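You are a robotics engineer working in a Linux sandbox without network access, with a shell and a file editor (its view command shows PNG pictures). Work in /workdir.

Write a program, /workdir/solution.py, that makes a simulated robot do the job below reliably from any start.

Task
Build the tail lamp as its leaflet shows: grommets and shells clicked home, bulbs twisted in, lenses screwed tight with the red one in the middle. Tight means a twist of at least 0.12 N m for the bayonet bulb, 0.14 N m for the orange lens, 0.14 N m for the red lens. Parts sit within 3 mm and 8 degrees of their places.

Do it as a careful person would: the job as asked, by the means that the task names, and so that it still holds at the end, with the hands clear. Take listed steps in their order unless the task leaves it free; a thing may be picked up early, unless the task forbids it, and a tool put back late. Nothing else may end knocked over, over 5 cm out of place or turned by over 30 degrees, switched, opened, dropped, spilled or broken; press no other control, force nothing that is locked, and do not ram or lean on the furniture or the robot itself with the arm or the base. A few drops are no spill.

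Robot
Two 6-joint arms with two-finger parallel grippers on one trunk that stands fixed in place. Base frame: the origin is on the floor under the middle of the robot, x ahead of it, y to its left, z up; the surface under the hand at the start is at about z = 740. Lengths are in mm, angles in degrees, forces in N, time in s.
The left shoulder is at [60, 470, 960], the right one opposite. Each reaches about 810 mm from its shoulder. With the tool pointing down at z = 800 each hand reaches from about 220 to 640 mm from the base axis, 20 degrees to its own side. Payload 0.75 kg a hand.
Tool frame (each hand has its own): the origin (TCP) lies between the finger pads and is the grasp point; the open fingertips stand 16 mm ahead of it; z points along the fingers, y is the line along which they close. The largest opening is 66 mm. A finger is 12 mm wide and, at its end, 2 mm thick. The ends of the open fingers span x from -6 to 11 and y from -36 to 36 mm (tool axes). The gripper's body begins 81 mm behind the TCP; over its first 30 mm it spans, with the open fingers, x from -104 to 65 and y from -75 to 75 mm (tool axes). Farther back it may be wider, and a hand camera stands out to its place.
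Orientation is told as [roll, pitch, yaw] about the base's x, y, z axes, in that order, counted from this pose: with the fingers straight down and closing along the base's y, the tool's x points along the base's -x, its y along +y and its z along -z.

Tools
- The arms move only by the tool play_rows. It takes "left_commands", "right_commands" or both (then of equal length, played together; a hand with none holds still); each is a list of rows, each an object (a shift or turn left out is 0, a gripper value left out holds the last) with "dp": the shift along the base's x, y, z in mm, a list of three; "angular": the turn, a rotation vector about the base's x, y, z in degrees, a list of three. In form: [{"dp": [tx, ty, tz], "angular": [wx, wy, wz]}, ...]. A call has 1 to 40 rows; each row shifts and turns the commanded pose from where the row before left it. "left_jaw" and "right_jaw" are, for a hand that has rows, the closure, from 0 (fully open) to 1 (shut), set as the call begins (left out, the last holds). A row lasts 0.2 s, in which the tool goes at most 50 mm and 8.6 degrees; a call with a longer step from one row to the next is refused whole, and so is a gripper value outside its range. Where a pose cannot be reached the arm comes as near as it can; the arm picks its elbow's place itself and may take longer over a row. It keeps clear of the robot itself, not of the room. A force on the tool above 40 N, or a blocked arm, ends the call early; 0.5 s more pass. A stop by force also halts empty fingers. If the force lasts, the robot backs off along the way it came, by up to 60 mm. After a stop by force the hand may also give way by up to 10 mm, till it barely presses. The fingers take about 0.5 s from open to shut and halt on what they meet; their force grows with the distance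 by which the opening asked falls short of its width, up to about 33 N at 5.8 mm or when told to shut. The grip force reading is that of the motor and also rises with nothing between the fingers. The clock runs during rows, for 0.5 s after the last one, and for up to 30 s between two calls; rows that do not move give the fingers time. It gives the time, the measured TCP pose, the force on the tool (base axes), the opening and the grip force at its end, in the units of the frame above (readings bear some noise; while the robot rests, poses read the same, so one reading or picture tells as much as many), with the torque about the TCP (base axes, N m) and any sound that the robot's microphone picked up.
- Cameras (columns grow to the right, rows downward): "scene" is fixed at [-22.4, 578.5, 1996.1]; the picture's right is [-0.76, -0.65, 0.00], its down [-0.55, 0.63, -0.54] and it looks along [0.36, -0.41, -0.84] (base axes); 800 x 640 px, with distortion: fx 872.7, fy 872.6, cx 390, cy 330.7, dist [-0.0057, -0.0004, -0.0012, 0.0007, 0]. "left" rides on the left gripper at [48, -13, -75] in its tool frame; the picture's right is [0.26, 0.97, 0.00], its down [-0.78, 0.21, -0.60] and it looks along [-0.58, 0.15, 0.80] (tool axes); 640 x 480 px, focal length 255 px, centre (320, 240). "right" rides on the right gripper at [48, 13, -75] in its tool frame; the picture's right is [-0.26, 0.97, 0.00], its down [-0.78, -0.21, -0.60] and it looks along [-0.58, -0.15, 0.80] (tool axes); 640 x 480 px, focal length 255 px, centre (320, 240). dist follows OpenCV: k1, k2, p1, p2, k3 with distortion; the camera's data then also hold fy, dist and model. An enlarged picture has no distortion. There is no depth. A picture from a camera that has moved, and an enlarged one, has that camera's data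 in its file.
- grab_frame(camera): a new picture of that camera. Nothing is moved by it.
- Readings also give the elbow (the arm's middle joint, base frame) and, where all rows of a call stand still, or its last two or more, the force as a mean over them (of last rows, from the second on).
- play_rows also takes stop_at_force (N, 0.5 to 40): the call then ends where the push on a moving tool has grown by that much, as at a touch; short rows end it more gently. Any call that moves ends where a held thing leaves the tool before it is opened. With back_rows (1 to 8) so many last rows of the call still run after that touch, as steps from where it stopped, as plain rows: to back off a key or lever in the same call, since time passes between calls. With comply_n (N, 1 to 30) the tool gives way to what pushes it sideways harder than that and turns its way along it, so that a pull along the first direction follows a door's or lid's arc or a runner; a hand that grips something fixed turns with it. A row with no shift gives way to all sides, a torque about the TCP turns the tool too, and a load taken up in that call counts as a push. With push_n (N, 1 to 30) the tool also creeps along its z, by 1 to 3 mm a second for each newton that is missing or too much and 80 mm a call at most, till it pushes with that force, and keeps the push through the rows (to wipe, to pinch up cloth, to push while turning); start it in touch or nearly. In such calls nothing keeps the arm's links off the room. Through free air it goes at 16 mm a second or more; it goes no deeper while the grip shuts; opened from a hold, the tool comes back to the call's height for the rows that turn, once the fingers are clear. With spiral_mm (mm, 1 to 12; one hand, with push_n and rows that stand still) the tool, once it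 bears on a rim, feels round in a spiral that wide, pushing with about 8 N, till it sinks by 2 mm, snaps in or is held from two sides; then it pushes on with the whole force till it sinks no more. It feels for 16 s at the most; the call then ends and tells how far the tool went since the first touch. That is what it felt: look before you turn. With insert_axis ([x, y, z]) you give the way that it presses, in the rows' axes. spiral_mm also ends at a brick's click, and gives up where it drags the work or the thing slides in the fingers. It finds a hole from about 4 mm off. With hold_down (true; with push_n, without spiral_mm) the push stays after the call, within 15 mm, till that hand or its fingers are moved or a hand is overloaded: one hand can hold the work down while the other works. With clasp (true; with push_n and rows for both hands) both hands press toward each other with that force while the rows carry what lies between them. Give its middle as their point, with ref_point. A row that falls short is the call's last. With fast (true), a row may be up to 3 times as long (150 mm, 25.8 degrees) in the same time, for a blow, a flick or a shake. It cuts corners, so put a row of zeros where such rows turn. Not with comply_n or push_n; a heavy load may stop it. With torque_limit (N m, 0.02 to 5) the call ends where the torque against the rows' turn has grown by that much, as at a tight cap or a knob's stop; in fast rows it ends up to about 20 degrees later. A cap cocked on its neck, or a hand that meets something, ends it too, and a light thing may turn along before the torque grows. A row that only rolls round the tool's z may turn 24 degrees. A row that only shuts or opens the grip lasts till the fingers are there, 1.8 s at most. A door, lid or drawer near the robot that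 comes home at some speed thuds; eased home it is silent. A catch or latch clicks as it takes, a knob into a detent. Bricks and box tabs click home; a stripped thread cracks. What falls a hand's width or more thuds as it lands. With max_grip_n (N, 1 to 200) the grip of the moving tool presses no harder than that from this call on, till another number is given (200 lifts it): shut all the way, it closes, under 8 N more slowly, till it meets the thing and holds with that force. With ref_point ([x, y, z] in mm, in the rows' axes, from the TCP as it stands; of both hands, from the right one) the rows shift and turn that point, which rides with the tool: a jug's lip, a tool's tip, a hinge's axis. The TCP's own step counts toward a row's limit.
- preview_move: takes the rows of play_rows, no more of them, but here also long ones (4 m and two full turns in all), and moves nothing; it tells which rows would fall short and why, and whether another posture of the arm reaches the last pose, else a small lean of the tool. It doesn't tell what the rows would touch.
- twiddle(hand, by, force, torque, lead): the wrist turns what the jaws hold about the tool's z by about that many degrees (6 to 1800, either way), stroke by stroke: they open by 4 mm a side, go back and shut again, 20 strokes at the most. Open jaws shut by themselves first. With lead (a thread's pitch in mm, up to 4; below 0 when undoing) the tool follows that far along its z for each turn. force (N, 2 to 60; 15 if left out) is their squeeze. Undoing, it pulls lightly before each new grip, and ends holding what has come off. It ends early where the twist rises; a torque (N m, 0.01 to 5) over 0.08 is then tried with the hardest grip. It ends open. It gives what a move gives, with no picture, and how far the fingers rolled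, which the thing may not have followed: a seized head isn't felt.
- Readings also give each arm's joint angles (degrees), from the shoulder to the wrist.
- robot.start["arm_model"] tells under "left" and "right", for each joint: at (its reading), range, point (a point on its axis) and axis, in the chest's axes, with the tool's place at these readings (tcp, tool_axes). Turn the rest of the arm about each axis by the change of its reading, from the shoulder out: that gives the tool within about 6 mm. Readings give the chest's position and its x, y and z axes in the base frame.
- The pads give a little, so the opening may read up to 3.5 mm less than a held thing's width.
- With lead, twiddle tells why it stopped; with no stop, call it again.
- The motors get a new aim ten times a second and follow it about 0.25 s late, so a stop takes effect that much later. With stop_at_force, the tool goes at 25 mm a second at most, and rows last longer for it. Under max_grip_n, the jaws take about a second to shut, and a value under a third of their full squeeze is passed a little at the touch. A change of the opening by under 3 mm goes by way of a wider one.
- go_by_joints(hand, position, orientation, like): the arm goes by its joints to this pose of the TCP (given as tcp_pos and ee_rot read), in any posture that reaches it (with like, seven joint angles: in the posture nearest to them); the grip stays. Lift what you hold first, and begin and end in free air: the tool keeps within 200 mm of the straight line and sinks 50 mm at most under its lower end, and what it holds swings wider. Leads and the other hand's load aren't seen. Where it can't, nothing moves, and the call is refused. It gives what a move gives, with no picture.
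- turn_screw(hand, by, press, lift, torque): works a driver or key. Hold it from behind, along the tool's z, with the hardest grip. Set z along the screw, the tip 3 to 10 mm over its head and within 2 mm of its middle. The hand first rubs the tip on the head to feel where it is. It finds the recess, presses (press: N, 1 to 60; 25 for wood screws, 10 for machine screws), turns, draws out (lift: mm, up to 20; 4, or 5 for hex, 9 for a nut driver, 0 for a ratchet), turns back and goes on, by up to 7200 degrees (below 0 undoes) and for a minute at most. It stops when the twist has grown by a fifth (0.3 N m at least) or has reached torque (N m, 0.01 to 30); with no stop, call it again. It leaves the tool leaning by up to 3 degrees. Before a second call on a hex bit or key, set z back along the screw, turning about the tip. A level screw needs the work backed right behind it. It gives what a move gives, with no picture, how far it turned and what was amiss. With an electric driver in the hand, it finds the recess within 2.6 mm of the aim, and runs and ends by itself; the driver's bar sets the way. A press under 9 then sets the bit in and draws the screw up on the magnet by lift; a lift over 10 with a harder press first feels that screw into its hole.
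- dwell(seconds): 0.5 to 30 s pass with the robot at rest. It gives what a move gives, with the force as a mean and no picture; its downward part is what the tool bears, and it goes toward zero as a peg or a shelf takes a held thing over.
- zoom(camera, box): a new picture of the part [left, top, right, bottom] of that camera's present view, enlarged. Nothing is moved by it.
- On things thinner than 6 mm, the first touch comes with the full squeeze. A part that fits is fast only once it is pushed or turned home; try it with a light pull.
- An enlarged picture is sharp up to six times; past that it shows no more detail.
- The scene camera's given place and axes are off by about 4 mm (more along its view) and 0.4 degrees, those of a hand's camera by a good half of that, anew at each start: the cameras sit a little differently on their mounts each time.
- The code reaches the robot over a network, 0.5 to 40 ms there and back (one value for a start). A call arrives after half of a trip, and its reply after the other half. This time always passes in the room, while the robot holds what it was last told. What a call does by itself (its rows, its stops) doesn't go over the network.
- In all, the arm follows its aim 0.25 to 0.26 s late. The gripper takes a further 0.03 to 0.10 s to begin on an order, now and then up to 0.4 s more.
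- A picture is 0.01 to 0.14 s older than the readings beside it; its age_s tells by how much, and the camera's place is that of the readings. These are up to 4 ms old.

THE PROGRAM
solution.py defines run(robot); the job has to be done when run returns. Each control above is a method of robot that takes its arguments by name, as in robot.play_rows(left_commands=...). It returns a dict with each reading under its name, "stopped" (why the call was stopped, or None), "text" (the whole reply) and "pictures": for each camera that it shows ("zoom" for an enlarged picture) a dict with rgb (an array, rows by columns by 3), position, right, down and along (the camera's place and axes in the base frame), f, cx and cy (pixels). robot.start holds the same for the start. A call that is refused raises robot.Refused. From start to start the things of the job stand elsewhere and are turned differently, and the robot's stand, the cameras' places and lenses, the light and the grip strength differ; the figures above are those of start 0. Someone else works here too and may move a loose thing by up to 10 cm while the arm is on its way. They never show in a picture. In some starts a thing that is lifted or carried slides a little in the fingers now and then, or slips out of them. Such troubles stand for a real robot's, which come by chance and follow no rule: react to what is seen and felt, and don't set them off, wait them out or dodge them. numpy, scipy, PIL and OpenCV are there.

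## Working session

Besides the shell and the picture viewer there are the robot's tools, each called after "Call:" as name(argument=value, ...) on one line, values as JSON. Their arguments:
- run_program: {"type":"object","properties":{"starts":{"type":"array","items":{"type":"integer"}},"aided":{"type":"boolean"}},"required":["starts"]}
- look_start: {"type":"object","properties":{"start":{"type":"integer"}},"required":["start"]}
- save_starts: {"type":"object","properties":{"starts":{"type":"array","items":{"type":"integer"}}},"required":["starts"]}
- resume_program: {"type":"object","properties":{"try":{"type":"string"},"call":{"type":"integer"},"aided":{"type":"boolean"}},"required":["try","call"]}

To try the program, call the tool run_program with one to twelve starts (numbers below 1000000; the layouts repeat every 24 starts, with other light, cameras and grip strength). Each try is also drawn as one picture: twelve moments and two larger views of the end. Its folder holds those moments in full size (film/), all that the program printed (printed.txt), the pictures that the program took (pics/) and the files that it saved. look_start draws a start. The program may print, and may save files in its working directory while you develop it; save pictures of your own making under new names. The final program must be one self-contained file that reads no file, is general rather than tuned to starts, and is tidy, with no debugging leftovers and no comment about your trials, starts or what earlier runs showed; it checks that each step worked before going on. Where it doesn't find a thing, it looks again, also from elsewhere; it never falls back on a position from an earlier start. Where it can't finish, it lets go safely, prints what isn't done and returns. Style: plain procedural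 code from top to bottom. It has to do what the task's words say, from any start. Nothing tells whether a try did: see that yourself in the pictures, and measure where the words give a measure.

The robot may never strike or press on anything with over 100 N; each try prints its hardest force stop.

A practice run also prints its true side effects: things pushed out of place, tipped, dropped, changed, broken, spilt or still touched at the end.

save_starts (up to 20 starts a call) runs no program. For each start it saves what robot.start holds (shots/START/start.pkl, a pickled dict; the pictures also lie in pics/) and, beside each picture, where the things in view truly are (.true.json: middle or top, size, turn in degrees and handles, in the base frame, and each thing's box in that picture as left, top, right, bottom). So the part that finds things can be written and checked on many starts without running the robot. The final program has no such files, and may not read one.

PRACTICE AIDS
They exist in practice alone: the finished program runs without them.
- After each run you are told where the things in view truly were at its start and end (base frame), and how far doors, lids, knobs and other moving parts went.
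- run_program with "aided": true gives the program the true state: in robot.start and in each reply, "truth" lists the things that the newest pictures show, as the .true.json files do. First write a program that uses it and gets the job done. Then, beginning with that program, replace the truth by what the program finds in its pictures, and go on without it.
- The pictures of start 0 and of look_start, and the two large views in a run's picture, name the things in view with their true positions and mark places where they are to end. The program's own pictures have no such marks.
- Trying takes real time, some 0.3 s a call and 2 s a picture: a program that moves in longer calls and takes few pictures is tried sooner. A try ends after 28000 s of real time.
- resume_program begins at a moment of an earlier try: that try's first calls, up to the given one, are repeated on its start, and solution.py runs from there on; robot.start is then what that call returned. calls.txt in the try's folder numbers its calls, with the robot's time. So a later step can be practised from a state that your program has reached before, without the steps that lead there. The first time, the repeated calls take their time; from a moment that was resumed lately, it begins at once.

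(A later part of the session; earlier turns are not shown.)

```bash
cd /workdir; cat src/a_base.py src/b_vision.py
```

```text
"""Builds the three-lamp tail light: grommets, springs, discs, shells, reflectors, bulbs, lenses.

Lengths are in mm and angles in degrees. The arms' readings are off by a few degrees, so the hand
cameras first calibrate each arm against the base plate; every pose below is then a true one.
"""
import re
from types import SimpleNamespace

import cv2
import numpy as np
from scipy.ndimage import map_coordinates
from scipy.spatial.transform import Rotation

HANDS = ("left", "right")
SIDE = {"left": -1.0, "right": 1.0}
UP = np.array([0.0, 0.0, 1.0])
DOWNWARD = np.diag([-1.0, 1.0, -1.0])
UPPER_ARM, FOREARM, HAND = np.array([59.55, 0.0, 300.0]), 300.0, 199.74
PAD = np.array([3.65, 0.0, 12.0])  # where the fingertips pinch, in tool axes
END = np.array([3.65, 0.0, 15.7])  # where they end
OPENING = 66.0
TABLE, PLATE_TOP = 740.0, 766.0

# Each joint rests off its aim by SAG, give or take PLAY, and yields by 1 / STIFFNESS degrees per N m.
SAG = np.array([0, 1.23, 0.43, 0, 0.08, 0])
PLAY = np.array([0.13, 0.84, 0.35, 0.15, 0.17, 0.14])
STIFFNESS = np.array([5.0, 5.5, 5.0, 3.0, 3.0, 3.0])

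# The estimate holds, per arm, six joint offsets, the shoulder's shift, the camera's shift and turn and
# the shoulder's droop; then the plate's place and yaw.
ARM = {"left": slice(0, 16), "right": slice(16, 32)}
PLATE = slice(32, 36)
ARM_SPREAD = [0.4, 0.4, 0.3, 1.5, 2.5, 2.5, 4, 4, 2, 1.8, 1.8, 1.8, 0.2, 0.2, 0.2, 0.2]
ARM_DRIFT = [0.01, 0.02, 0.02, 0.04, 0.04, 0.04, 0.2, 0.2, 0.2, 0, 0, 0, 0, 0, 0, 0]


class Trouble(Exception):
    """A step that could not be done."""


# ---------------------------------------------------------------- geometry

def rz(angle):
    c, s = np.cos(np.radians(angle)), np.sin(np.radians(angle))
    return np.array([[c, -s, 0], [s, c, 0], [0, 0, 1.0]])


def ry(angle):
    c, s = np.cos(np.radians(angle)), np.sin(np.radians(angle))
    return np.array([[c, 0, s], [0, 1.0, 0], [-s, 0, c]])


def turned(vector):
    return cv2.Rodrigues(np.radians(np.asarray(vector, float)))[0]


def turn_of(matrix):
    return Rotation.from_matrix(matrix).as_rotvec(degrees=True)


def around(angle):
    return (angle + 180) % 360 - 180


def apart(a, b):
    """The level distance between two points."""
    return np.linalg.norm(a[:2] - b[:2])


def attitude(heading, tilt):
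    """Tool axes with the fingers leaning towards the heading and closing level across it."""
    return rz(heading) @ ry(-tilt) @ DOWNWARD


def shoulder(hand):
    return np.array([60.0, -470.0 * SIDE[hand], 960.0])


def bearing(hand, point):
    d = point[:2] - shoulder(hand)[:2]
    return np.degrees(np.arctan2(d[1], d[0]))


def forward(hand, q):
    s = SIDE[hand]
    upper = rz(s * q[0]) @ ry(q[1])
    fore = upper @ ry(q[2])
    axes = fore @ rz(s * q[3]) @ ry(q[4]) @ rz(s * q[5])
    return shoulder(hand) + upper @ UPPER_ARM + fore[:, 2] * FOREARM + axes[:, 2] * HAND, axes


def inverse(hand, tcp, axes):
    s = SIDE[hand]
    wrist = tcp - axes[:, 2] * HAND - shoulder(hand)
    length = np.linalg.norm(UPPER_ARM)
    crank = np.arctan2(UPPER_ARM[0], UPPER_ARM[2])
    bend = np.arccos(np.clip((wrist @ wrist - length ** 2 - FOREARM ** 2) / (2 * length * FOREARM), -1, 1))
    lean = np.arctan2(np.hypot(wrist[0], wrist[1]), wrist[2]) - crank
    lean -= np.arctan2(FOREARM * np.sin(bend), length + FOREARM * np.cos(bend))
    q1, q2, q3 = np.degrees([np.arctan2(wrist[1], wrist[0]), lean, bend + crank])
    m = (rz(q1) @ ry(q2 + q3)).T @ axes
    q4, q5, q6 = np.degrees([np.arctan2(m[1, 2], m[0, 2]), np.arccos(np.clip(m[2, 2], -1, 1)),
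                             np.arctan2(m[2, 1], -m[2, 0])])
    return np.array([s * q1, q2, q3, s * q4, q5, s * q6])


def lever(q):
    """How much more than usual the arm's weight bears on the shoulder."""
    return np.sin(np.radians(q[1] + 11)) + np.sin(np.radians(q[1] + q[2])) - 1.7


def sag(q):
    return SAG + [0, 0.75 * lever(q), 0, 0, 0, 0]


def joint_error(estimate, hand, q):
    """By how much the joints truly stand off their readings q."""
    arm = estimate[ARM[hand]]
    error = arm[:6].copy()
    error[1] += arm[15] * lever(q)
    return error


def true_pose(estimate, hand, q):
    tcp, axes = forward(hand, q + joint_error(estimate, hand, q))
    return tcp + estimate[ARM[hand]][6:9], axes


def joints_for(w, hand, point, heading, tilt, tip=PAD):
    """The readings at which the tool's point tip truly is at point."""
    axes = attitude(heading, tilt)
    q = inverse(hand, point - axes @ tip - w.estimate[ARM[hand]][6:9], axes)
    return q - joint_error(w.estimate, hand, q)


def tip_place(w, hand, tip=PAD, q=None):
    tcp, axes = true_pose(w.estimate, hand, w.arm[hand].q if q is None else q)
    return tcp + axes @ tip


def jacobian(function, x, step=1e-3):
    here = function(x)
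    return np.array([(function(x + d) - here) / step for d in np.eye(len(x)) * step]).T


def on_plate(w, x, y, z):
    plate = w.estimate[PLATE]
    return plate[:3] + rz(plate[3]) @ [x, y, z]


# ---------------------------------------------------------------- moving

def read_pose(reply, hand):
    axes = Rotation.from_euler("xyz", reply[hand + "_ee_rot"], degrees=True).as_matrix() @ DOWNWARD
    return np.array(reply[hand + "_tcp_pos"], float), axes


def note(w, reply):
    """Takes over the readings and the sounds of a reply."""
    for hand in HANDS:
        arm = w.arm[hand]
        arm.pose = read_pose(reply, hand)
        arm.q = inverse(hand, *arm.pose)
        arm.gap = reply[hand + "_finger_gap"]
        arm.load = reply[hand + "_contact_force"][2]
        arm.twist = reply[hand + "_moment"][2]
    for sound in re.findall("snap|pop", str(reply.get("heard"))):
        w.snaps += sound == "snap"
        w.popped = max(w.popped + (1 if sound == "pop" else -1), 0)


def new_world(robot):
    w = SimpleNamespace(robot=robot, arm={}, working="left", loose=[], built=[], holders=[], clicked={}, snaps=0, popped=0)
    w.estimate = np.r_[np.zeros(32), 500.0, 0.0, PLATE_TOP, 0.0]
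    w.spread = np.diag(np.r_[ARM_SPREAD, ARM_SPREAD, 100, 100, 0.3, 10] ** 2)
    for hand in HANDS:
        tcp, axes = read_pose(robot.start, hand)
        camera = robot.start["pictures"][hand]
        w.arm[hand] = SimpleNamespace(aim=None, ahead=np.zeros(6), heading=0.0, tilt=0.0, held=None,
                                      f=camera["f"], centre=np.array([camera["cx"], camera["cy"]]),
                                      mount=(axes.T @ (camera["position"] - tcp), axes.T @ camera_axes(camera)))
    note(w, robot.start)
    return w


def aim_of(w, hand):
    return inverse(hand, *w.arm[hand].aim)


def take_aim(w, hand):
    """Sets the arm's aim outright to where it stands in free air; rows only tell changes of the aim."""
    arm = w.arm[hand]
    q = arm.q - sag(arm.q)
    arm.aim, arm.ahead = forward(hand, q), np.zeros(6)
    angles = Rotation.from_matrix(arm.aim[1] @ DOWNWARD).as_euler("xyz", degrees=True)
    try:
        note(w, w.robot.go_by_joints(hand=hand, position=arm.aim[0].tolist(), orientation=angles.tolist(),
                                     like=np.insert(q, 2, 0).tolist()))
    except w.robot.Refused:
        pass


def send(w, hand, aims, **options):
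    """Plays the rows that lead the aim through these joint angles."""
    arm = w.arm[hand]
    poses = [arm.aim]
    for q in aims:
        (place, axes), (goal, goal_axes) = poses[-1], forward(hand, q)
        turn = turn_of(goal_axes @ axes.T)
        count = 1 + int(max(np.linalg.norm(goal - place) / 48, np.linalg.norm(turn) / 8.3))
        poses += [(place + (goal - place) * k / count, turned(turn * k / count) @ axes) for k in range(1, count + 1)]
    for first in range(0, len(poses) - 1, 40):
        leg = poses[first:first + 41]
        rows = [{"dp": (b[0] - a[0]).tolist(), "angular": turn_of(b[1] @ a[1].T).tolist()} for a, b in zip(leg, leg[1:])]
        reply = w.robot.play_rows(**{hand + "_commands": rows}, **options)
        note(w, reply)
        arm.aim = leg[-1]
        if reply["stopped"]:
            axes = true_pose(w.estimate, hand, arm.q)[1]
            arm.aim = forward(hand, arm.q - sag(arm.q))
            arm.heading = bearing(hand, arm.pose[0]) + around(np.degrees(np.arctan2(-axes[0, 1], axes[1, 1]))
                                                              - bearing(hand, arm.pose[0]))
            arm.tilt = np.degrees(np.arctan2(-axes[2, 0], -axes[2, 2]))
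            raise Trouble(reply["stopped"])


def yielding(w, hand, force, tip=PAD):
    """By how much the joints' aims must lead for tip to bear down with this force."""
    slope = jacobian(lambda q: tip_place(w, hand, tip, q), w.arm[hand].q)
    return -force * np.degrees(slope[2]) / 1000 / STIFFNESS


def follow(w, hand, path, speed, lead=0, **options):
    """Leads the joints gently along a fine path, each aimed ahead by its play; speed is in mm a row."""
    arm = w.arm[hand]
    poses = [forward(hand, q) for q in path]
    cost = [max(np.linalg.norm(b[0] - a[0]) / speed, np.linalg.norm(turn_of(b[1] @ a[1].T)) / 5.5, abs(step).max() / 9)
            for a, b, step in zip(poses, poses[1:], np.diff(path, axis=0))]
    clock = np.r_[0, np.cumsum(np.array(cost) + 1e-6)]
    count = int(clock[-1]) + 5
    pace = np.minimum(np.minimum(np.arange(1, count + 1) / 3, np.arange(count, 0, -1) ** 1.5 / 8), 1)
    rows = np.array([np.interp(np.r_[0, np.cumsum(pace)] / pace.sum() * clock[-1], clock, q) for q in path.T]).T
    aims = []
    for q, step in zip(rows[1:], np.diff(rows, axis=0)):
        arm.ahead = np.where(abs(step) > 0.01, np.sign(step), arm.ahead)
        aims.append(q - sag(q) + arm.ahead * PLAY + lead)
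    send(w, hand, aims, **options)


def straight(w, hand, start, goal, tip):
    """The joint path that takes tip along a straight line between two (point, heading, tilt) poses."""
    poses = np.linspace(np.r_[tuple(start)], np.r_[tuple(goal)], 16)
    return np.array([joints_for(w, hand, pose[:3], *pose[3:], tip) for pose in poses])


def straight_from_here(w, hand, goal, tip):
    arm = w.arm[hand]
    path = straight(w, hand, (tip_place(w, hand, tip), arm.heading, arm.tilt), goal, tip)
    return path + np.outer(np.linspace(1, 0, len(path)), arm.q - path[0])


def within_reach(q):
    return q[0] < 66 and q[1] < 68.5 and 33 < q[2] < 160 and 14 < q[4] < 118 and abs(q[3]) < 125 and abs(q[5]) < 165


def reaching(w, hand, point, heading, tilt, tip):
    """The pose, with as much more tilt as the arm needs to get there."""
    while tilt < 65 and joints_for(w, hand, point, heading, tilt, tip)[2] < 32:
        tilt += 1
    return point, heading, tilt


def glide(w, hand, point, tip=PAD, speed=8, lean=None, **options):
    """Moves the tool's point tip slowly straight to point, changing to the heading and tilt in lean."""
    arm = w.arm[hand]
    goal = reaching(w, hand, point, *(lean or (arm.heading, arm.tilt)), tip)
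    follow(w, hand, straight_from_here(w, hand, goal, tip), speed, **options)
    arm.heading, arm.tilt = goal[1:]


def carry(w, hand, point, heading, tilt, tip=PAD, level=865, **options):
    """Moves tip up to the level, across by the joints, and down to point."""
    arm, here = w.arm[hand], tip_place(w, hand, tip)
    lifted = reaching(w, hand, np.r_[here[:2], max(here[2], level)], arm.heading, arm.tilt, tip)
    above = reaching(w, hand, np.r_[point[:2], max(point[2], level)], heading, tilt, tip)
    up, down = straight_from_here(w, hand, lifted, tip), straight(w, hand, above, (point, heading, tilt), tip)
    across = np.linspace(up[-1], down[0], 32)
    for q in across[1:-1]:
        place = tip_place(w, hand, tip, q)
        q[1] -= np.degrees(max(level - place[2], 0) / np.linalg.norm((place - shoulder(hand))[:2]))
    follow(w, hand, np.vstack([up, across, down]), 28, **options)
    arm.heading, arm.tilt = heading, tilt
    P('  carried %.1f' % np.linalg.norm(tip_place(w, hand, tip) - point))
    if np.linalg.norm(tip_place(w, hand, tip) - point) > 14:
        take_aim(w, hand)
        glide(w, hand, point, tip)


def nudge(w, hand, shift, tip=PAD):
    """Shifts tip a little with the shoulder and the wrist, which answer best to small steps."""
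    arm = w.arm[hand]
    slope = jacobian(lambda q: tip_place(w, hand, tip, q), arm.q)
    free = [1, 3, 4] if shift[2] else [3, 4]
    step = np.zeros(6)
    step[free] = np.linalg.solve(slope[:len(free), free], shift[:len(free)])
    ahead = np.where(abs(step) > 0.05, np.sign(step), arm.ahead)
    aim = aim_of(w, hand) + (ahead - arm.ahead) * PLAY * [0, 1, 0, 0.6, 0.6, 0]
    arm.ahead = ahead
    count = 1 + int(np.linalg.norm(shift) / 2)
    send(w, hand, aim + np.outer(np.arange(1, count + 1) / count, step))


def approach(w, hand, point, tip=PAD, within=0.6):
    """Lowers tip onto point in short steps, mending its side error on the way; ends if it bears on something."""
    arm = w.arm[hand]
    if tip_place(w, hand, tip)[2] > point[2] + 13:
        glide(w, hand, point + 8 * UP, tip)
    for step in range(14):
        error = point - tip_place(w, hand, tip)
        aside = np.linalg.norm(error[:2])
        if arm.load > 6 or aside > 15 or (aside < within * (1 + step / 12) and error[2] > -1.2):
            return
        down = max(0.6 * error[2], -3.5) if error[2] < -1.2 and aside < 2 - error[2] / 2 else 0
        nudge(w, hand, np.r_[0.8 * error[:2] * (aside > within / 2), down], tip)


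def push(w, hand, force, tip=PAD):
    """Bears down on what tip touches by so many newtons more, without a side load."""
    send(w, hand, aim_of(w, hand) + np.outer([1 / 3, 2 / 3, 1], yielding(w, hand, force, tip)))


def jaw(hand, gap):
    return {hand + "_jaw": float(np.clip(1 - gap / OPENING, 0, 1))}


def slacken(w, hand, rows=1, **options):
    """Aims the shoulder at where it stands, so that it neither presses nor creeps."""
    arm, aim = w.arm[hand], aim_of(w, hand)
    aim[1], arm.ahead[1] = (arm.q - sag(arm.q))[1], 0
    send(w, hand, [aim] * rows, **options)


# ---------------------------------------------------------------- seeing
# A model is a table of edge samples: place (3), direction (3), outward normal (3) and the sign of the
# change in brightness along that normal (0 where it may be either).

FINGER_HULLS = [[[8.4, -0.2, 15.7], [-1.1, -0.2, 15.7], [8.4, 2.2, 15.7], [-1.1, 2.2, 15.7],
                 [-28, 7, -58], [-28, 30, -58], [21, 28, -44], [21, 5, -44]],
                [[21, 5, -42], [21, 28, -42], [28, 5, -50], [28, 27, -50],
                 [20, 7, -72], [20, 30, -72], [-20, 7, -72], [-20, 30, -72]]]
SOCKETS = (82.0, 0.0, -82.0)
HOLES = (136.0, -136.0)


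def camera_axes(picture):
    u, _, v = np.linalg.svd(np.array([picture["right"], picture["down"], picture["along"]]).T)
    return u @ v


def mount_pose(w, estimate, hand):
    """The camera's true place and axes in the tool frame."""
    arm, (place, axes) = estimate[ARM[hand]], w.arm[hand].mount
    return place + arm[9:12], turned(arm[12:15]) @ axes


def camera_pose(w, estimate, view):
    tcp, tool = true_pose(estimate, view.hand, view.q)
    place, axes = mount_pose(w, estimate, view.hand)
    return tcp + tool @ place, tool @ axes


def seen_from(camera, place, axes):
    """The pose of a thing in the camera's frame."""
    return camera[1].T @ (place - camera[0]), camera[1].T @ axes


def pixels(view, points):
    return points[..., :2] / np.maximum(points[..., 2:], 1) * view.f + view.centre


def look(w, hand, box=None):
    """A picture of the hand's camera, or of a part of it, with the fingers masked."""
    if box is None:
        picture = w.robot.grab_frame(camera=hand)["pictures"][hand]
    else:
        picture = w.robot.zoom(camera=hand, box=box)["pictures"]["zoom"]
    arm = w.arm[hand]
    tool = camera_axes(picture) @ arm.mount[1].T
    view = SimpleNamespace(hand=hand, gap=arm.gap, rgb=picture["rgb"], f=picture["f"],
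                           centre=np.array([picture["cx"], picture["cy"]]) - 0.5,
                           q=inverse(hand, picture["position"] - tool @ arm.mount[0], tool))
    view.image = cv2.GaussianBlur(view.rgb.astype(np.float32), (0, 0), 0.7)
    view.mask = finger_mask(w, view)
    return view


def finger_mask(w, view):
    place, axes = mount_pose(w, w.estimate, view.hand)
    mask = np.zeros(view.rgb.shape[:2], np.uint8)
    for side in (-1, 1):
        for hull in FINGER_HULLS:
            corners = pixels(view, ((np.array(hull) + [0, view.gap / 2, 0]) * [1, side, 1] - place) @ axes)
            cv2.fillConvexPoly(mask, cv2.convexHull(corners.astype(np.int32)), 1)
    return cv2.dilate(mask, np.ones((11, 11))) > 0


def circle(centre, radius, sign, count=48):
    angle = (np.arange(count) + 0.5) * 2 * np.pi / count
    normal = np.c_[np.cos(angle), np.sin(angle), 0 * angle]
    return np.c_[centre + radius * normal, np.cross(UP, normal), normal, np.full(count, sign)]


def line(a, b, normal, sign, count):
    a, b = np.array(a, float), np.array(b, float)
    share = (np.arange(count)[:, None] + 0.5) / count
    return np.c_[a + share * (b - a), np.tile(np.r_[(b - a) / np.linalg.norm(b - a), normal, sign], (count, 1))]


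def flanks(centre, radius, low, high, sign, eye, count=6):
    """The two outlines of an upright cylinder."""
    d = eye[:2] - centre[:2]
    out = []
    for side in (-1, 1):
        angle = np.arctan2(d[1], d[0]) + side * np.arccos(min(radius / np.linalg.norm(d), 1))
        normal = np.array([np.cos(angle), np.sin(angle), 0])
        out.append(line(np.r_[centre[:2], low] + radius * normal, np.r_[centre[:2], high] + radius * normal,
                        normal, sign, count))
    return np.vstack(out)


def hidden(points, eye, tubes, boxes=()):
    """Which points lie behind upright tubes (x, y, inner and outer radius, bottom, top) or boxes."""
    ray = eye - points
    ray[abs(ray) < 1e-9] = 1e-9
    clear = 0.3 / np.linalg.norm(ray, axis=1)
    out = np.zeros(len(points), bool)
    for x, y, inner, outer, bottom, top in tubes:
        a, b = (bottom + 0.05 - points[:, 2]) / ray[:, 2], (top - 0.05 - points[:, 2]) / ray[:, 2]
        enter, leave = np.maximum(np.minimum(a, b), clear), np.minimum(np.maximum(a, b), 1)
        off = points[:, :2] - [x, y]
        nearest = np.clip(-(off * ray[:, :2]).sum(1) / (ray[:, :2] ** 2).sum(1), enter, leave)
        r0, r1, r2 = (np.linalg.norm(off + t[:, None] * ray[:, :2], axis=1) for t in (nearest, enter, leave))
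        out |= (leave > enter) & (r0 < outer - 0.05) & (np.maximum(r1, r2) > inner + 0.05)
    for low, high in boxes:
        a, b = (np.array(low) + 0.05 - points) / ray, (np.array(high) - 0.05 - points) / ray
        out |= np.maximum(np.minimum(a, b).max(1), clear) < np.minimum(np.maximum(a, b).min(1), 1)
    return out


def projected(view, samples, pose):
    """Pixels and picture normals of the samples, and which of them are in sight."""
    points = samples[:, :3] @ pose[1].T + pose[0]
    at = pixels(view, points)
    way = pixels(view, points + 0.05 * samples[:, 3:6] @ pose[1].T) - at
    normal = np.c_[way[:, 1], -way[:, 0]] / (np.linalg.norm(way, axis=1)[:, None] + 1e-12)
    outward = pixels(view, points + 0.05 * samples[:, 6:9] @ pose[1].T) - at
    normal *= np.sign((outward * normal).sum(1) + 1e-12)[:, None]
    size = np.array(view.mask.shape[::-1])
    inside = np.clip(at, 0, size - 1).astype(int)
    sight = (points[:, 2] > 5) & (at > 3).all(1) & (at < size - 4).all(1) & ~view.mask[inside[:, 1], inside[:, 0]]
    return at, normal, sight


def find_edges(view, at, normal, sign, reach):
    """The offset along each normal to the most likely edge, and its weight."""
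    steps = np.arange(-reach - 1, reach + 1.01, 0.5)
    across = np.c_[-normal[:, 1], normal[:, 0]][:, None]
    spots = (at[:, None] + steps[None, :, None] * normal[:, None]).astype(np.float32)
    profile = sum(cv2.remap(view.image, (spots + k * across).astype(np.float32), None, cv2.INTER_LINEAR,
                            borderMode=cv2.BORDER_REPLICATE) for k in (-1, 0, 1)) / 3
    change = (profile[:, 2:] - profile[:, :-2]) / (2 * np.sqrt(profile.mean((1, 2), keepdims=True) + 4))
    slope = np.where(sign[:, None] == 0, np.sqrt((change ** 2).mean(2)), change.mean(2) * sign[:, None])
    steps = steps[1:-1]
    peak = (slope[:, 1:-1] >= slope[:, 2:]) & (slope[:, 1:-1] > slope[:, :-2])
    score = peak * np.minimum(slope[:, 1:-1], 1) * np.exp(-0.85 * (steps[1:-1] / reach) ** 2)
    best, row = score.argmax(1) + 1, np.arange(len(at))
    a, b, c = slope[row, best - 1], slope[row, best], slope[row, best + 1]
    offset = steps[best] + np.clip(0.25 * (a - c) / np.minimum(a - 2 * b + c, -1e-6), -0.5, 0.5)
    return offset, (score.max(1) > 0.08) * np.clip(b / 0.6, 0, 1)


def fit(view, model, pose_of, mean, spread, reaches, start=None):
    """Fits parameters with a Gaussian prior to the edges; gives them, their spread and the share found."""
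    x, prior = (mean if start is None else start).copy(), np.linalg.inv(spread)
    for reach in reaches:
        pose = pose_of(x)
        samples = model(-pose[1].T @ pose[0])
        at, normal, sight = projected(view, samples, pose)
        if sight.sum() < 12:
            return mean, spread, 0.0
        samples, at, normal = samples[sight], at[sight], normal[sight]
        offset, weight = find_edges(view, at, normal, samples[:, 9], reach)

        def shift(v):
            place, axes = pose_of(v)
            return (pixels(view, samples[:, :3] @ axes.T + place) * normal).sum(1)

        slope, step, miss = jacobian(shift, x), np.zeros(len(x)), offset
        for scale in (reach / 2, reach / 3, reach / 4):
            trust = weight / (1 + (miss / scale) ** 2) / (reach / 2) ** 2
            information = prior + slope.T @ (slope * trust[:, None])
            step = np.linalg.solve(information, slope.T @ (trust * offset) + prior @ (mean - x))
            miss = offset - slope @ step
        x += step
    return x, np.linalg.inv(information), float(np.mean((weight > 0.2) & (abs(miss) < reach / 2)))


# ---------------------------------------------------------------- calibrating

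def finger_model(w, view):
    camera = w.arm[view.hand].mount[0]
    out = []
    for side in (-1, 1):
        near, far, root, outer, ridge = (np.array([x, side * (view.gap / 2 + y), z]) for x, y, z in (
            (8.43, -0.24, 15.66), (-1.14, -0.24, 15.66), (-21.84, 5.47, -42), (8.43, 2.2, 15.66), (17.64, 22, -30)))
        out.append(line(outer + 0.04 * (ridge - outer), ridge, [0, side, 0], 1, 20))
        if view.gap / 2 - side * camera[1] > 12:
            out.append(line(0.8 * near + 0.2 * far, 0.2 * near + 0.8 * far, UP, 1, 8))
            out.append(line(far + 0.04 * (root - far), root, [-1, 0, 0.3], 1, 20))
    return np.vstack(out)


def gradient_field(view, blur):
    """Brightness gradients, with strong and weak edges counting about alike."""
    grey = cv2.GaussianBlur(np.sqrt(view.image.mean(2) + 4), (0, 0), blur)
    field = np.dstack([cv2.Sobel(grey, -1, 1, 0), cv2.Sobel(grey, -1, 0, 1)]) / 8
    return field / (np.linalg.norm(field, axis=2, keepdims=True) + 0.25) * ~view.mask[..., None]


def search_camera(w, view, samples):
    """The best estimate among places of the camera on a grid round the present one."""
    place, axes = seen_from(mount_pose(w, w.estimate, view.hand), np.zeros(3), np.eye(3))
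    shifts = np.mgrid[-7:7.1:0.7, -7:7.1:0.7, -8:8.1].reshape(3, -1).T
    normal = projected(view, samples, (place, axes))[1]
    at = pixels(view, (place - shifts @ axes.T)[:, None] + samples[:, :3] @ axes.T)
    score = (cv2.remap(gradient_field(view, 1.5), at.astype(np.float32), None, cv2.INTER_LINEAR) * normal).sum(2).mean(1)
    estimate = w.estimate.copy()
    estimate[ARM[view.hand]][9:12] += shifts[(score - 0.001 * (shifts ** 2).sum(1)).argmax()]
    return estimate


def calibrate_camera(w, view, search=False):
    """Learns from the fingers' outlines how the camera sits on the hand; tells whether they were found."""
    bare = SimpleNamespace(**{**vars(view), "mask": np.zeros_like(view.mask)})
    samples = finger_model(w, view)
    estimate, spread, found = fit(bare, lambda eye: samples,
                                  lambda x: seen_from(mount_pose(w, x, view.hand), np.zeros(3), np.eye(3)),
                                  w.estimate, w.spread, (3, 3, 2, 2), search_camera(w, bare, samples) if search else None)
    if found > 0.75:
        w.estimate, w.spread = estimate, spread
        view.mask = finger_mask(w, view)
    return found > 0.75


def plate_model(eye, built=()):
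    """The plate's edges in its own frame, less those behind the tubes in built."""
    out, tubes, boxes = [], list(built), [([-34.9, -155, -3.3], [34.9, 155, 0])]
    for s in (-1, 1):
        z = -3.3 * (s * eye[0] > 35)
        out.append(line([s * 34.87, -155, z], [s * 34.87, 155, z], [s, 0, 0], 1, 70))
        z = -3.3 * (s * eye[1] > 155)
        out.append(line([-35, s * 154.95, z], [35, s * 154.95, z], [0, s, 0], 1, 20))
        out.append(circle([0, s * 136, 0], 6.37, 0, 16))
        for y in (-41, 41):
            out.append(line([s * 30, y - 6, 3], [s * 30, y + 6, 3], [-s, 0, 0], -1, 8))
            out += [line([s * 31, y + k * 7, 3], [s * 46, y + k * 7, 3], [0, k, 0], -1, 8)
                    for k in (-1, 1) if k * (eye[1] - y) < 7]
            boxes.append(([s * 38.5 - 8.5, y - 6.7, -20], [s * 38.5 + 8.5, y + 6.7, 2.7]))
    for y in SOCKETS:
        centre = np.array([0, y, 0.0])
        flange = circle([0, y, 3.72], 12.5, -1, 36)
        out += [circle([0, y, 8.34], 22.06, 1), flanks(centre, 2.03, 14, 22, 0, eye),
                flange[flange[:, 6:9] @ (eye - centre) < 0.1 * np.linalg.norm(eye - centre)]]
        tubes += [(0, y, 22.06, 24.6, 0, 8.34), (0, y, -1, 12.5, 0, 3.72), (0, y, -1, 6.2, 0, 12),
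                  (0, y, -1, 1.8, 0, 26)]
    samples = np.vstack(out)
    return samples[~hidden(samples[:, :3], eye, tubes, boxes)]


def search_plate(w, view, field, yaws, span):
    """The best estimate among plate poses on a grid round the present one."""
    camera, plate = camera_pose(w, w.estimate, view), w.estimate[PLATE]
    grid = np.stack(np.meshgrid(*[np.arange(-span, span + 1, 3.0)] * 2, [0.0]), -1).reshape(-1, 3)
    best, estimate = -np.inf, w.estimate.copy()
    for yaw in plate[3] + yaws:
        pose = seen_from(camera, plate[:3], rz(yaw))
        samples = plate_model(-pose[1].T @ pose[0])
        samples = samples[samples[:, 9] != 0][::2]
        normal = projected(view, samples, pose)[1] * samples[:, 9:]
        at = pixels(view, (grid @ camera[1])[:, None] + (samples[:, :3] @ pose[1].T + pose[0]))
        score = (cv2.remap(field, at.astype(np.float32), None, cv2.INTER_LINEAR) * normal).sum((1, 2))
        if score.max() > best:
            best, estimate[PLATE] = score.max(), np.r_[plate[:3] + grid[score.argmax()], yaw]
    return estimate


def sight_plate(w, view, reaches, start=None):
    """Improves the estimate of the arm and the plate by one picture; gives the share of edges found."""
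    size, plate, held = len(w.estimate), w.estimate[PLATE], w.arm[view.hand].held
    cover = w.built + ([thing(held.kind, tip_place(w, view.hand, held.tip))] if held else [])
    built = [tube_round(thing(part.kind, (part.place - plate[:3]) @ rz(plate[3])), 1) for part in cover]

    def pose_of(x):
        place, axes = camera_pose(w, x, view)
        camera = place + x[size:size + 3], turned(x[size + 3:]) @ axes
        return seen_from(camera, x[PLATE][:3], rz(x[PLATE][3]))

    spread = np.diag(np.r_[np.zeros(size), [0.2] * 3, [0.12] * 3] ** 2)
    spread[:size, :size] = w.spread
    spread[ARM[view.hand], ARM[view.hand]] += np.diag(ARM_DRIFT) ** 2
    x, spread, found = fit(view, lambda eye: plate_model(eye, built), pose_of, np.r_[w.estimate, np.zeros(6)],
                           spread, reaches, None if start is None else np.r_[start, np.zeros(6)])
    if found > 0.55:
        w.estimate, w.spread = x[:size], spread[:size, :size]
    return found


def find_plate(w, hand):
    """Looks from one place after another till the hand's camera has made out the fingers and the plate."""
    side = -SIDE[hand]
    for x, y, z, swing in ((430, 70, 930, 30), (400, 20, 950, 0), (470, 120, 950, 50), (380, 130, 990, 10)):
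        point = np.array([x, side * y, z], float)
        carry(w, hand, point, bearing(hand, point) + side * swing, 20, **jaw(hand, OPENING))
        view = look(w, hand)
        if calibrate_camera(w, view, search=True):
            span = 120 if w.spread[PLATE, PLATE][0, 0] > 900 else 36
            start = search_plate(w, view, gradient_field(view, 2.0), np.arange(-12, 13, 3.0), span)
            if sight_plate(w, view, (10, 8, 8, 5, 5, 3, 3, 2), start) > 0.55:
                return
    raise Trouble("the base plate was not found")


def calibrate(w, hand):
    """Shows the plate to one hand's camera from several sides."""
    side = -SIDE[hand]
    find_plate(w, hand)
    for x, y, z, swing, tilt, gap in ((-15, 90, 75, 60, 0, 54), (-15, 110, 55, -55, 0, 60), (0, -60, 60, 0, 35, 66),
                                      (-10, 20, 50, 30, 25, 54)):
        point = on_plate(w, x, side * y, z)
        carry(w, hand, point, bearing(hand, point) + side * swing, tilt, level=835, **jaw(hand, gap))
        view = look(w, hand)
        calibrate_camera(w, view)
        found = sight_plate(w, view, (12, 8, 8, 5, 3, 2, 2))
        P('calibrate', hand, '%.2f' % found)


def park(w, hand):
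    point = np.array([300.0, -SIDE[hand] * 420, 930.0])
    carry(w, hand, point, bearing(hand, point), 0, level=880)


def call_on(w, hand):
    """Clears the way for this hand."""
    if w.working != hand:
        park(w, w.working)
    w.working = hand
```

```bash
cd /workdir; cat src/c_parts.py src/d_plan.py src/e_find.py
```

```text
# ---------------------------------------------------------------- the parts
# Heights count from a part's underside, and those on the plate from the plate's top.
#   width: the opening read when it is held; grip: where it is pinched; stands: where its underside lies at first
#   entry: where it first meets what guides it; free: where it may be let go; seat: where it ends
#   bodies: convex outlines as (radius, height) corners; rings: edges on top; tubes: what hides other edges
#   sunk: how much of it is hidden at its seat; vague: by what share its outline may seem too wide or narrow
#   toppled: by how much it leans once it has fallen over, and how high the middle of its underside then lies
#   colour: bounds of its brightness, log(red / green) and log(green / blue), all against the table's grey

GROMMET = SimpleNamespace(
    name="grommet", radius=11, height=16, width=20.6, grip=11.5, stands=(750,), entry=0, free=-2.5, seat=-4,
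    bodies=[[(11, 4.3), (11, 14), (8.8, 16)]], rings=[(3, 16, 1), (8.8, 16, 0), (11, 14, 0)],
    tubes=[(-1, 10.8, 4.3, 13.9), (-1, 8.6, 13, 15.9)],
    sunk=4.5, vague=0.01, count=2, toppled=(41, 4), colour=[(0, 0.6), (-0.15, 0.15), (-0.2, 0.2)])
SPRING = SimpleNamespace(
    name="spring", radius=8.7, height=14, width=15.7, grip=8, stands=(748,), entry=12, free=6, seat=3.8,
    bodies=[[(8.55, 0.8), (8.55, 13.2)]], rings=[(7, 13.25, 0)], tubes=[],
    sunk=0, vague=0.04, count=3, toppled=(90, 8.5), colour=[(0.2, 1.2), (-0.1, 0.25), (-0.1, 0.45)])
DISC = SimpleNamespace(
    name="rivet disc", radius=13, height=6, width=24.4, grip=2.5, stands=(756, 748), entry=26, free=21, seat=17.8,
    bodies=[[(12.4, 0), (12.9, 0.6), (12.9, 5.2), (12.1, 6)]], rings=[(2.5, 6, 0)], tubes=[],
    sunk=0, vague=0.005, count=3, toppled=None, colour=[(0.1, 1.1), (0.08, 0.6), (-0.1, 0.45)])
SHELL = SimpleNamespace(
    name="shell", radius=15.5, height=39, width=30, grip=21, stands=(748,), entry=24, free=2, seat=0,
    bodies=[[(15.55, 0), (15.55, 25.8), (14.3, 26.9)], [(10.05, 27), (10.05, 38), (9.5, 38.8)]],
    rings=[(15.55, 25.8, 0), (8.65, 38.8, 0)], tubes=[(-1, 9.6, 27, 38), (-1, 15.1, 0, 25.5)],
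    sunk=3, vague=0.005, count=3, toppled=(90, 15.5), colour=[(0.2, 1.4), (-0.12, 0.2), (-0.12, 0.3)])
REFLECTOR = SimpleNamespace(
    name="reflector", radius=21.5, height=14, width=41.3, grip=10, stands=(TABLE,), entry=39, free=37, seat=27,
    bodies=[[(21.55, 0), (21.55, 13.75)]], rings=[(21.55, 13.75, -1), (20.3, 13.75, 1), (10.65, 1.5, 0)],
    tubes=[(20.5, 21.3, 0, 13.5)],
    sunk=0, vague=0.005, count=3, toppled=None, colour=[(0.35, 1.6), (-0.1, 0.1), (-0.15, 0.15)])
BULB = SimpleNamespace(
    name="bulb", radius=9.5, height=37, width=17.2, grip=26, stands=(744,), entry=39, free=32, seat=25,
    bodies=[[(7.5, 0), (7.5, 17.1)], [(7.5, 17.1), (9.5, 22.8), (9.45, 28.8), (6.4, 34.4), (2, 36.9)]], rings=[],
    tubes=[(-1, 7.2, 0, 16.8)],
    sunk=15, vague=0.015, count=3, toppled=(85, 7.5), colour=[(0.65, 1.5), (-0.08, 0.16), (-0.1, 0.35)])
ORANGE_LENS = SimpleNamespace(
    name="orange lens", radius=28.5, height=68, width=55.6, grip=44, stands=(TABLE,), entry=8.5, free=5.5, seat=4,
    bodies=[[(28, 0), (28, 53), (26.3, 58.4), (22.6, 63.4), (17.2, 66.3), (9, 67.8)]], rings=[], tubes=[],
    sunk=4, vague=0.005, count=2, toppled=(90, 28), colour=[(0.3, 1.1), (0.35, 1.0), (0.6, 4)])
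RED_LENS = SimpleNamespace(**{**vars(ORANGE_LENS), "name": "red lens", "count": 1,
                              "colour": [(0.15, 0.9), (0.9, 4), (-0.8, 0.4)]})
LENSES = (ORANGE_LENS, RED_LENS)
KINDS = {"left": (SHELL, DISC, SPRING), "right": (ORANGE_LENS, RED_LENS, REFLECTOR, GROMMET, BULB)}
ALL_KINDS = (ORANGE_LENS, RED_LENS, REFLECTOR, SHELL, DISC, GROMMET, BULB, SPRING)


def thing(kind, place, toward=0.0, lean=0.0):
    """A part with the middle of its underside at place, and its top leaning toward some heading."""
    return SimpleNamespace(kind=kind, place=np.array(place, float), toward=toward, lean=lean, merit=2.0)


def axes_of(part):
    return rz(part.toward) @ ry(part.lean)


def along(part, height):
    """The point of a part's axis so far from its underside."""
    return part.place + height * axes_of(part)[:, 2]


def tube_round(part, margin):
    return (*part.place[:2], -1, part.kind.radius + margin, part.place[2], part.place[2] + part.kind.height + margin)


def without(parts, part):
    return [other for other in parts if other is not part]


def outline(profile, eye, count=56):
    """Samples along the silhouette of a convex turned body with these (radius, height) corners."""
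    angle = np.arange(48) * np.pi / 24
    points = np.vstack([np.c_[r * np.cos(angle), r * np.sin(angle), z + 0 * angle] for r, z in profile])
    ray = points.mean(0) - eye
    axes = np.linalg.svd(ray[None])[2]
    flat = (points - eye) @ axes[1:].T / ((points - eye) @ ray)[:, None] * (ray @ ray)
    order = cv2.convexHull(flat.astype(np.float32), returnPoints=False)[:, 0]
    order = np.r_[order, order[0]]
    length = np.r_[0, np.cumsum(np.linalg.norm(np.diff(flat[order], axis=0), axis=1) + 1e-9)]
    at = (np.arange(count) + 0.5) / count * length[-1]
    place = np.array([np.interp(at, length, column) for column in points[order].T]).T
    direction = np.diff(points[order], axis=0)[np.searchsorted(length, at) - 1]
    direction /= np.linalg.norm(direction, axis=1)[:, None] + 1e-9
    normal = np.cross(direction, place - eye)
    normal *= (np.sign((normal * (place - points.mean(0))).sum(1)) / (np.linalg.norm(normal, axis=1) + 1e-9))[:, None]
    return np.c_[place, direction, normal, np.zeros(count)]


def part_model(kind, eye, sunk=0):
    """The edges of an upright part, in a frame at the middle of its underside, less those in a hole so deep."""
    samples = [outline(body, eye) for body in kind.bodies]
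    samples += [circle([0, 0, z], r, sign, int(16 + 1.5 * r)) for r, z, sign in kind.rings]
    samples = np.vstack(samples)
    return samples[~hidden(samples[:, :3], eye, [(0, 0, *tube) for tube in kind.tubes]) & (samples[:, 2] > sunk - 0.01)]


# ---------------------------------------------------------------- planning

def hand_shape(gap):
    """Points on the fingers and the gripper's body, in tool axes from the pinch."""
    share = np.linspace(0, 1, 10)[:, None, None]
    finger = np.vstack([(share * np.array(hull)[first] + (1 - share) * np.array(hull)[second]).reshape(-1, 3)
                        for hull in FINGER_HULLS for first, second in [np.triu_indices(len(hull), 1)]])
    finger = np.unique(finger.round(), axis=0) + [0, gap / 2, 0]
    body = np.mgrid[-104:66:13, -75:76:15, -81:-112:-30].reshape(3, -1).T
    camera = np.mgrid[36:61:12, -26:27:13, -70:-69].reshape(3, -1).T
    return np.vstack([finger, finger * [1, -1, 1], body, camera]) - PAD


def over_plate(w, points, margin):
    plate = w.estimate[PLATE]
    return (abs((points - plate[:3]) @ rz(plate[3]))[..., :2] < [35 + margin, 155 + margin]).all(-1)


def clearance(w, shape, point, axes):
    """The least room between the hand, pinching at point, and what stands round it."""
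    points = point + shape @ axes.T
    least = (points[:, 2] - np.where(over_plate(w, points, 20), PLATE_TOP + 8, TABLE + 15))[shape[:, 2] < -60].min()
    if not over_plate(w, point, 0):
        beside = over_plate(w, points, 0) & (points[:, 2] < PLATE_TOP + 3)
        least = -5 if beside.any() else least
    for other in w.loose + w.built:
        middle = along(other, other.kind.grip)
        if 8 < apart(middle, point) < 190:
            aside = np.linalg.norm(points[:, :2] - middle[:2], axis=1) - other.kind.radius
            least = min(least, np.maximum(aside, points[:, 2] - other.place[2] - other.kind.height).min())
    return least


def open_gap(kind):
    return min(2 * kind.radius + 12, OPENING)


def best_heading(w, hand, kind, point, tilt, headings=None):
    """The merit and the heading of the best way to pinch a part at this point with this tilt."""
    shape, ahead = hand_shape(open_gap(kind)), bearing(hand, point)
    best = -np.inf, 0.0
    for swing in sorted(range(-90, 91, 10) if headings is None else around(np.array(headings) - ahead), key=abs):
        poses = [joints_for(w, hand, point + rise * UP, ahead + swing, tilt + more) for rise, more in ((0, 0), (0, -1), (45, -2))]
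        ease = min(poses[0][4], 32) / 4 - 8 - max(poses[1][1] - 66, 0) - abs(swing) / 25
        if all(within_reach(q) for q in poses) and 9 + ease > best[0]:
            room = clearance(w, shape, point, attitude(ahead + swing, tilt))
            if room > 1.5:
                best = max(best, (min(2 * room - 8, 4 + room / 3, 9) + ease, ahead + swing))
    return best


def best_hold(w, hand, part, tilt):
    """The merit, the heading and the tilt for taking a part so that it is upright when the hand has this tilt."""
    ways = [([part.toward], tilt - part.lean), ([part.toward + 180], tilt + part.lean)] if part.lean else [(None, tilt)]
    return max((*best_heading(w, hand, part.kind, along(part, part.kind.grip), lean, headings), lean) for headings, lean in ways)


def plan_move(w, hands, parts, goal):
    """The best way for one of the hands to take one of the parts to goal, or None."""
    best = None
    for tilt in sorted(range(-46 if any(part.lean for part in parts) else 2, 66, 3), key=abs):
        for hand in hands:
            cost = abs(tilt) / 5 + 0.5 * (hand != w.working)
            least = best.merit + cost if best else -np.inf
            at_goal = best_hold(w, hand, thing(parts[0].kind, goal), tilt)[0] if least < 9 else -np.inf
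            for part in parts if at_goal > least else []:
                merit, heading, lean = best_hold(w, hand, part, tilt)
                if min(merit, at_goal) > least:
                    least = min(merit, at_goal)
                    best = SimpleNamespace(merit=least - cost, hand=hand, part=part, heading=heading, tilt=lean, goal=goal)
    return best


def free_spots(w, kind):
    """Bare spots of the table that both hands can reach."""
    spots = [np.array([x, y, TABLE]) for x in (370, 320) for y in (30, 80, -20, -70)]
    spots += [np.array([x, y, TABLE]) for x, y in ((520, -220), (570, -190), (530, -300), (590, -260), (590, -340))]
    return [spot for spot in spots if all(apart(spot, other.place) > kind.radius + other.kind.radius + 32 for other in w.loose)
            and all(apart(spot, place) > kind.radius + 50 for place in w.holders)]


def plan_fetch(w, kind, goal):
    """The next move that brings a part of this kind to goal: straight there, by way of a free spot,
    or by first setting aside what stands in the way."""
    parts = [part for part in w.loose if part.kind is kind]
    best = plan_move(w, HANDS, parts, goal)
    if best:
        return best
    for spot in free_spots(w, kind):
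        relay = plan_move(w, HANDS, [thing(kind, spot)], goal) and plan_move(w, HANDS, parts, spot)
        if relay:
            return relay
    for other in w.loose:
        cleared = SimpleNamespace(**{**vars(w), "loose": without(w.loose, other)})
        if other.kind is not kind and min(apart(other.place, part.place) for part in parts) < 160 \
                and any(plan_move(cleared, HANDS, parts, place) for place in [goal] + free_spots(w, kind)[:1]):
            for spot in free_spots(w, other.kind):
                aside = apart(spot, other.place) > 100 and plan_move(w, HANDS, [other], spot)
                if aside:
                    return aside
    return None


# ---------------------------------------------------------------- finding parts

WIDE = [100, 0, 540, 330]


def close_look(w, hand, point, radius):
    """An enlarged picture of a ball round point."""
    arm = w.arm[hand]
    place = seen_from(camera_pose(w, w.estimate, SimpleNamespace(hand=hand, q=arm.q)), point, np.eye(3))[0]
    half = np.array([4 / 3, 1]) * np.clip(radius * arm.f * np.linalg.norm(place) / place[2] ** 2, 42, 239)
    middle = np.clip(pixels(arm, place), half, [640, 480] - half)
    return look(w, hand, [int(v) for v in np.r_[middle - half, middle + half]])


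def edge_field(view, blur):
    """The direction of the edges as a doubled angle, so that light on dark counts like dark on light."""
    image = cv2.GaussianBlur(np.sqrt(view.image + 4), (0, 0), blur)
    gx, gy = cv2.Sobel(image, -1, 1, 0) / 8, cv2.Sobel(image, -1, 0, 1) / 8
    field = np.dstack([(gx * gx - gy * gy).sum(2), 2 * (gx * gy).sum(2)])
    field /= (gx * gx + gy * gy).sum(2, keepdims=True) + 0.026 / blur ** 2
    return cv2.GaussianBlur(field * ~view.mask[..., None], (0, 0), blur)


def match(view, field, samples, pose, shifts):
    """How well the edges follow the model at each of these shifts, given in the camera's axes."""
    normal = projected(view, samples, pose)[1]
    doubled = np.c_[normal[:, 0] ** 2 - normal[:, 1] ** 2, 2 * normal.prod(1)]
    at = pixels(view, shifts[:, None] + (samples[:, :3] @ pose[1].T + pose[0]))
    return (cv2.remap(field, at.astype(np.float32), None, cv2.INTER_LINEAR) * doubled).sum(2).mean(1)


def standing(part):
    """The model of a part at its place; a bulb stands in a hole of its strip."""
    sunk = 10 if part.kind is BULB and abs(part.place[2] - BULB.stands[0]) < 1 else 0
    return lambda eye: part_model(part.kind, eye, sunk)


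def colour_at(view, camera, points):
    at = pixels(view, (points[None] - camera[0]) @ camera[1]).astype(np.float32)
    return np.median(cv2.remap(view.image, at, None, cv2.INTER_LINEAR, borderMode=cv2.BORDER_REPLICATE)[0], axis=0) + 1


def colour_fits(view, camera, part):
    kind, sample = part.kind, view.image[::6, ::6][~view.mask[::6, ::6]]
    grey = sample[(sample.min(1) > 0.62 * sample.max(1)) & (sample.max(1) > 55)]
    top = np.vstack([circle(part.place + UP * kind.height * (0.75 if kind.height > 30 else 0.9), kind.radius * share, 0, 16)
                     for share in (0.45, 0.75)])
    colour = colour_at(view, camera, top[:, :3]) / (np.median(grey, axis=0) if len(grey) > 50 else 130)
    return all(low < value < high for value, (low, high) in zip([colour.mean(), *-np.diff(np.log(colour))], kind.colour))


def candidates(view, camera, field, kind):
    """The places on the table where the edges best follow this kind of part, the best first."""
    grid = np.mgrid[-15.2:16:1.6, -15.2:16:1.6, 0:1].reshape(3, -1).T
    out = []
    for x, y in np.mgrid[200:860:32, -560:561:32].reshape(2, -1).T:
        part = thing(kind, [x, y, kind.stands[0]])
        pose = seen_from(camera, part.place, np.eye(3))
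        near = np.linalg.norm(pose[0]) < min(380, 1.7 * (camera[0][2] - TABLE))
        if near and pose[0][2] > 40 and (abs(pixels(view, pose[0]) - [320, 240]) < [350, 270]).all():
            score = match(view, field, standing(part)(camera[0] - part.place), pose, grid @ camera[1])
            out.append((score.max(), thing(kind, part.place + grid[score.argmax()])))
    return [(score, part) for score, part in sorted(out, key=lambda pair: -pair[0]) if score > 0.36]


def detect(w, view, kinds):
    """The upright loose parts of these kinds that the picture shows."""
    camera, field = camera_pose(w, w.estimate, view), edge_field(view, 0.8)
    parts = []
    for kind in kinds:
        for score, part in candidates(view, camera, field, kind):
            middle = part.place + UP * kind.height / 2
            if (over_plate(w, part.place, kind.radius / 2) or not colour_fits(view, camera, part)
                    or hidden(middle[None], camera[0], [tube_round(other, 1) for other in parts + w.built])[0]
                    or any(apart(part.place, other.place) < kind.radius + other.kind.radius - 3 for other in parts)):
                continue
            part.place[:2], _, found = fit(view, standing(part), lambda x: seen_from(camera, np.r_[x, part.place[2]], np.eye(3)),
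                                           part.place[:2], np.eye(2) * 4, (3, 2, 2))
            part.merit = score + found
            if part.merit > 1.2 and found > 0.55:
                parts.append(part)
    return parts


def take_stock(w, view, kinds):
    """Brings the list of loose parts up to date with a picture."""
    seen = detect(w, view, kinds)
    for part in sorted(seen, key=lambda part: -part.merit):
        kind = part.kind
        if any(other.kind is kind and apart(part.place, other.place) < 9 for other in w.loose):
            continue
        unseen = [other for other in w.loose if other.kind is kind
                  and all(apart(other.place, shown.place) > 9 for shown in seen)]
        if missing(w, kind) > 0:
            w.loose.append(part)
        elif unseen and part.merit > 1.3:
            nearest = min(unseen, key=lambda other: apart(part.place, other.place))
            if apart(part.place, nearest.place) < 125 or part.merit > nearest.merit:
                w.loose = without(w.loose, nearest) + [part]
        if kind.stands[0] > TABLE:
            w.holders.append(part.place)


def missing(w, kind):
    return kind.count - sum(part.kind is kind for part in w.loose + w.built)


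def survey(w, hand, kinds, centre):
    """Looks over this hand's side of the table, outward from centre, till all parts of these kinds are known."""
    call_on(w, hand)
    spots = [np.array([x, -SIDE[hand] * y]) for x in (290.0, 410.0, 540.0, 680.0) for y in (0, 120, 245, 370, 490)]
    for spot in sorted(spots, key=lambda spot: apart(spot, centre)):
        heading = bearing(hand, spot)
        for tilt in range(0, 45, 5):
            point = np.r_[spot, TABLE + 190] - rz(heading)[:, 0] * 190 * np.tan(np.radians(tilt + 12))
            if within_reach(joints_for(w, hand, point, heading, tilt)):
                carry(w, hand, point, heading, tilt, **jaw(hand, OPENING))
                take_stock(w, look(w, hand, WIDE), [kind for kind in ALL_KINDS if kind in KINDS[hand] or kind in kinds])
                break
        if all(missing(w, kind) <= 0 for kind in kinds):
            return


def settle(view, model, pose_of, spread, trials, shifts, cost):
    """Searches the trial parameters, with shifts of the first three, for the best match and fits from there."""
    still = np.zeros(len(spread))
    scale = view.f / pose_of(still)[0][2]
    field = edge_field(view, max(0.8, 0.3 * scale))
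    axes = jacobian(lambda x: pose_of(x)[0], still)[:, :3]
    starts = []
    for trial in trials:
        pose = pose_of(trial)
        score = match(view, field, model(-pose[1].T @ pose[0]), pose, shifts @ axes.T)
        tried = trial + np.c_[shifts, np.zeros((len(shifts), len(spread) - 3))]
        score -= np.linalg.norm(tried * cost, axis=1)
        starts.append((score.max(), tried[score.argmax()]))
    best = -np.inf, still
    for _, start in sorted(starts, key=lambda pair: -pair[0])[:3]:
        x, _, found = fit(view, model, pose_of, start, np.diag(spread) ** 2,
                          [max(2, round(reach * scale)) for reach in (1.2, 0.9, 0.6, 0.5)])
        pose = pose_of(x)
        merit = found + match(view, field, model(-pose[1].T @ pose[0]), pose, np.zeros((1, 3)))[0] - np.linalg.norm(x * cost)
        best = max(best, (merit, x), key=lambda pair: pair[0])
    return best


def grid(xs, ys, zs):
    return np.stack(np.meshgrid(xs, ys, zs), -1).reshape(-1, 3).astype(float)


def locate(w, hand, part, model):
    """Where a close look shows the part to be and how well it is seen, and the picture."""
    kind = part.kind
    view = close_look(w, hand, part.place + UP * kind.height / 2, np.hypot(kind.radius, kind.height / 2) + 10)
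    camera, steps = camera_pose(w, w.estimate, view), np.arange(-8.4, 8.5, 0.7)
    merit, shift = settle(view, model, lambda x: seen_from(camera, part.place + x, np.eye(3)), [3, 3, 2], [np.zeros(3)],
                          grid(steps, steps, [0]), 0.004)
    return part.place + shift, merit, view


def footing(w, view, kind, place):
    """The height of what a part stands on, and the part's place on it along the line of sight."""
    camera, ring = camera_pose(w, w.estimate, view), circle(place, kind.radius + 3, 0)[:, :3]
    red, _, blue = colour_at(view, camera, ring[~hidden(ring, camera[0], [tube_round(thing(kind, place), 1)])])
    on_wood = red > 1.35 * blue
    stands = [PLATE_TOP] if over_plate(w, place, 0) else kind.stands if on_wood else [TABLE]
    stand = min(stands, key=lambda z: abs(z - place[2] - 2))
    ray = place + UP * kind.height / 2 - camera[0]
    return stand, place + ray * (np.clip(place[2], stand - 1.5, stand + 1.5) - place[2]) / ray[2]


def in_tool(held, change=np.zeros(5)):
    """The held part's pose in tool axes, once it has slid (ahead, aside, up) and leant (ahead, aside) by change."""
    axes = turned([held.roll + change[4], 0, 0]) @ attitude(0, held.tilt + change[3]).T
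    before = turned([held.roll, 0, 0]) @ attitude(0, held.tilt).T
    return held.tip + before @ (change[:3] + held.kind.grip * UP) - axes[:, 2] * held.kind.grip, axes


def sight_held(w, hand):
    """Measures how the held part sits in the fingers; gives how far its underside has shifted and how well it is seen."""
    held = w.arm[hand].held
    kind, mount = held.kind, mount_pose(w, w.estimate, hand)
    view = close_look(w, hand, tip_place(w, hand, held.tip + in_tool(held)[1][:, 2] * (kind.height / 2 - 3)),
                      np.hypot(kind.radius, kind.height / 2) + 10)

    def pose_of(x):
        place, axes = seen_from(mount, *in_tool(held, x))
        return place, axes * (1 + x[5])

    def model(eye):
        return part_model(kind, eye)

    rolls = (-4, -2, 0, 2, 4) if kind.height > 3 * kind.radius else (-2, 0, 2) if kind.height > 60 else (0,)
    lean = 2.0 if kind.vague < 0.02 else 0.05
    merit, x = settle(view, model, pose_of, [0.8, 0.4, 0.6, lean, lean, kind.vague],
                      [np.array([0, 0, 0, 0, roll, 0]) for roll in rolls],
                      grid(np.arange(-2, 2.1, 0.5), [-0.4, 0, 0.4], [-1, 0, 1]), [0.01, 0.02, 0.02, 0.004, 0.004, 1])
    far_merit, far = settle(view, model, pose_of, [0.8, 0.4, 2, 2 * lean, lean, kind.vague],
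                            [np.array([0, 0, 0, more, roll, 0]) for more in range(-24, 25, 4) for roll in rolls],
                            grid(np.arange(-5, 5.1, 0.7), [0], np.arange(-12, 5, 0.7)), [0.015, 0.02, 0.004, 0.004, 0.004, 1])
    P('held', kind.name, 'near', x[:5], '%.3f %.2f' % (x[5], merit), 'far', far[:5], '%.3f %.2f' % (far[5], far_merit))
    if far_merit > merit + 0.15:
        merit, x = far_merit, far
    if merit < 0.8:
        return 0.0, merit
    before, held.tip = held.tip, in_tool(held, x)[0]
    held.tilt, held.roll = held.tilt + x[3], held.roll + x[4]
    return np.linalg.norm(held.tip - before), merit
```

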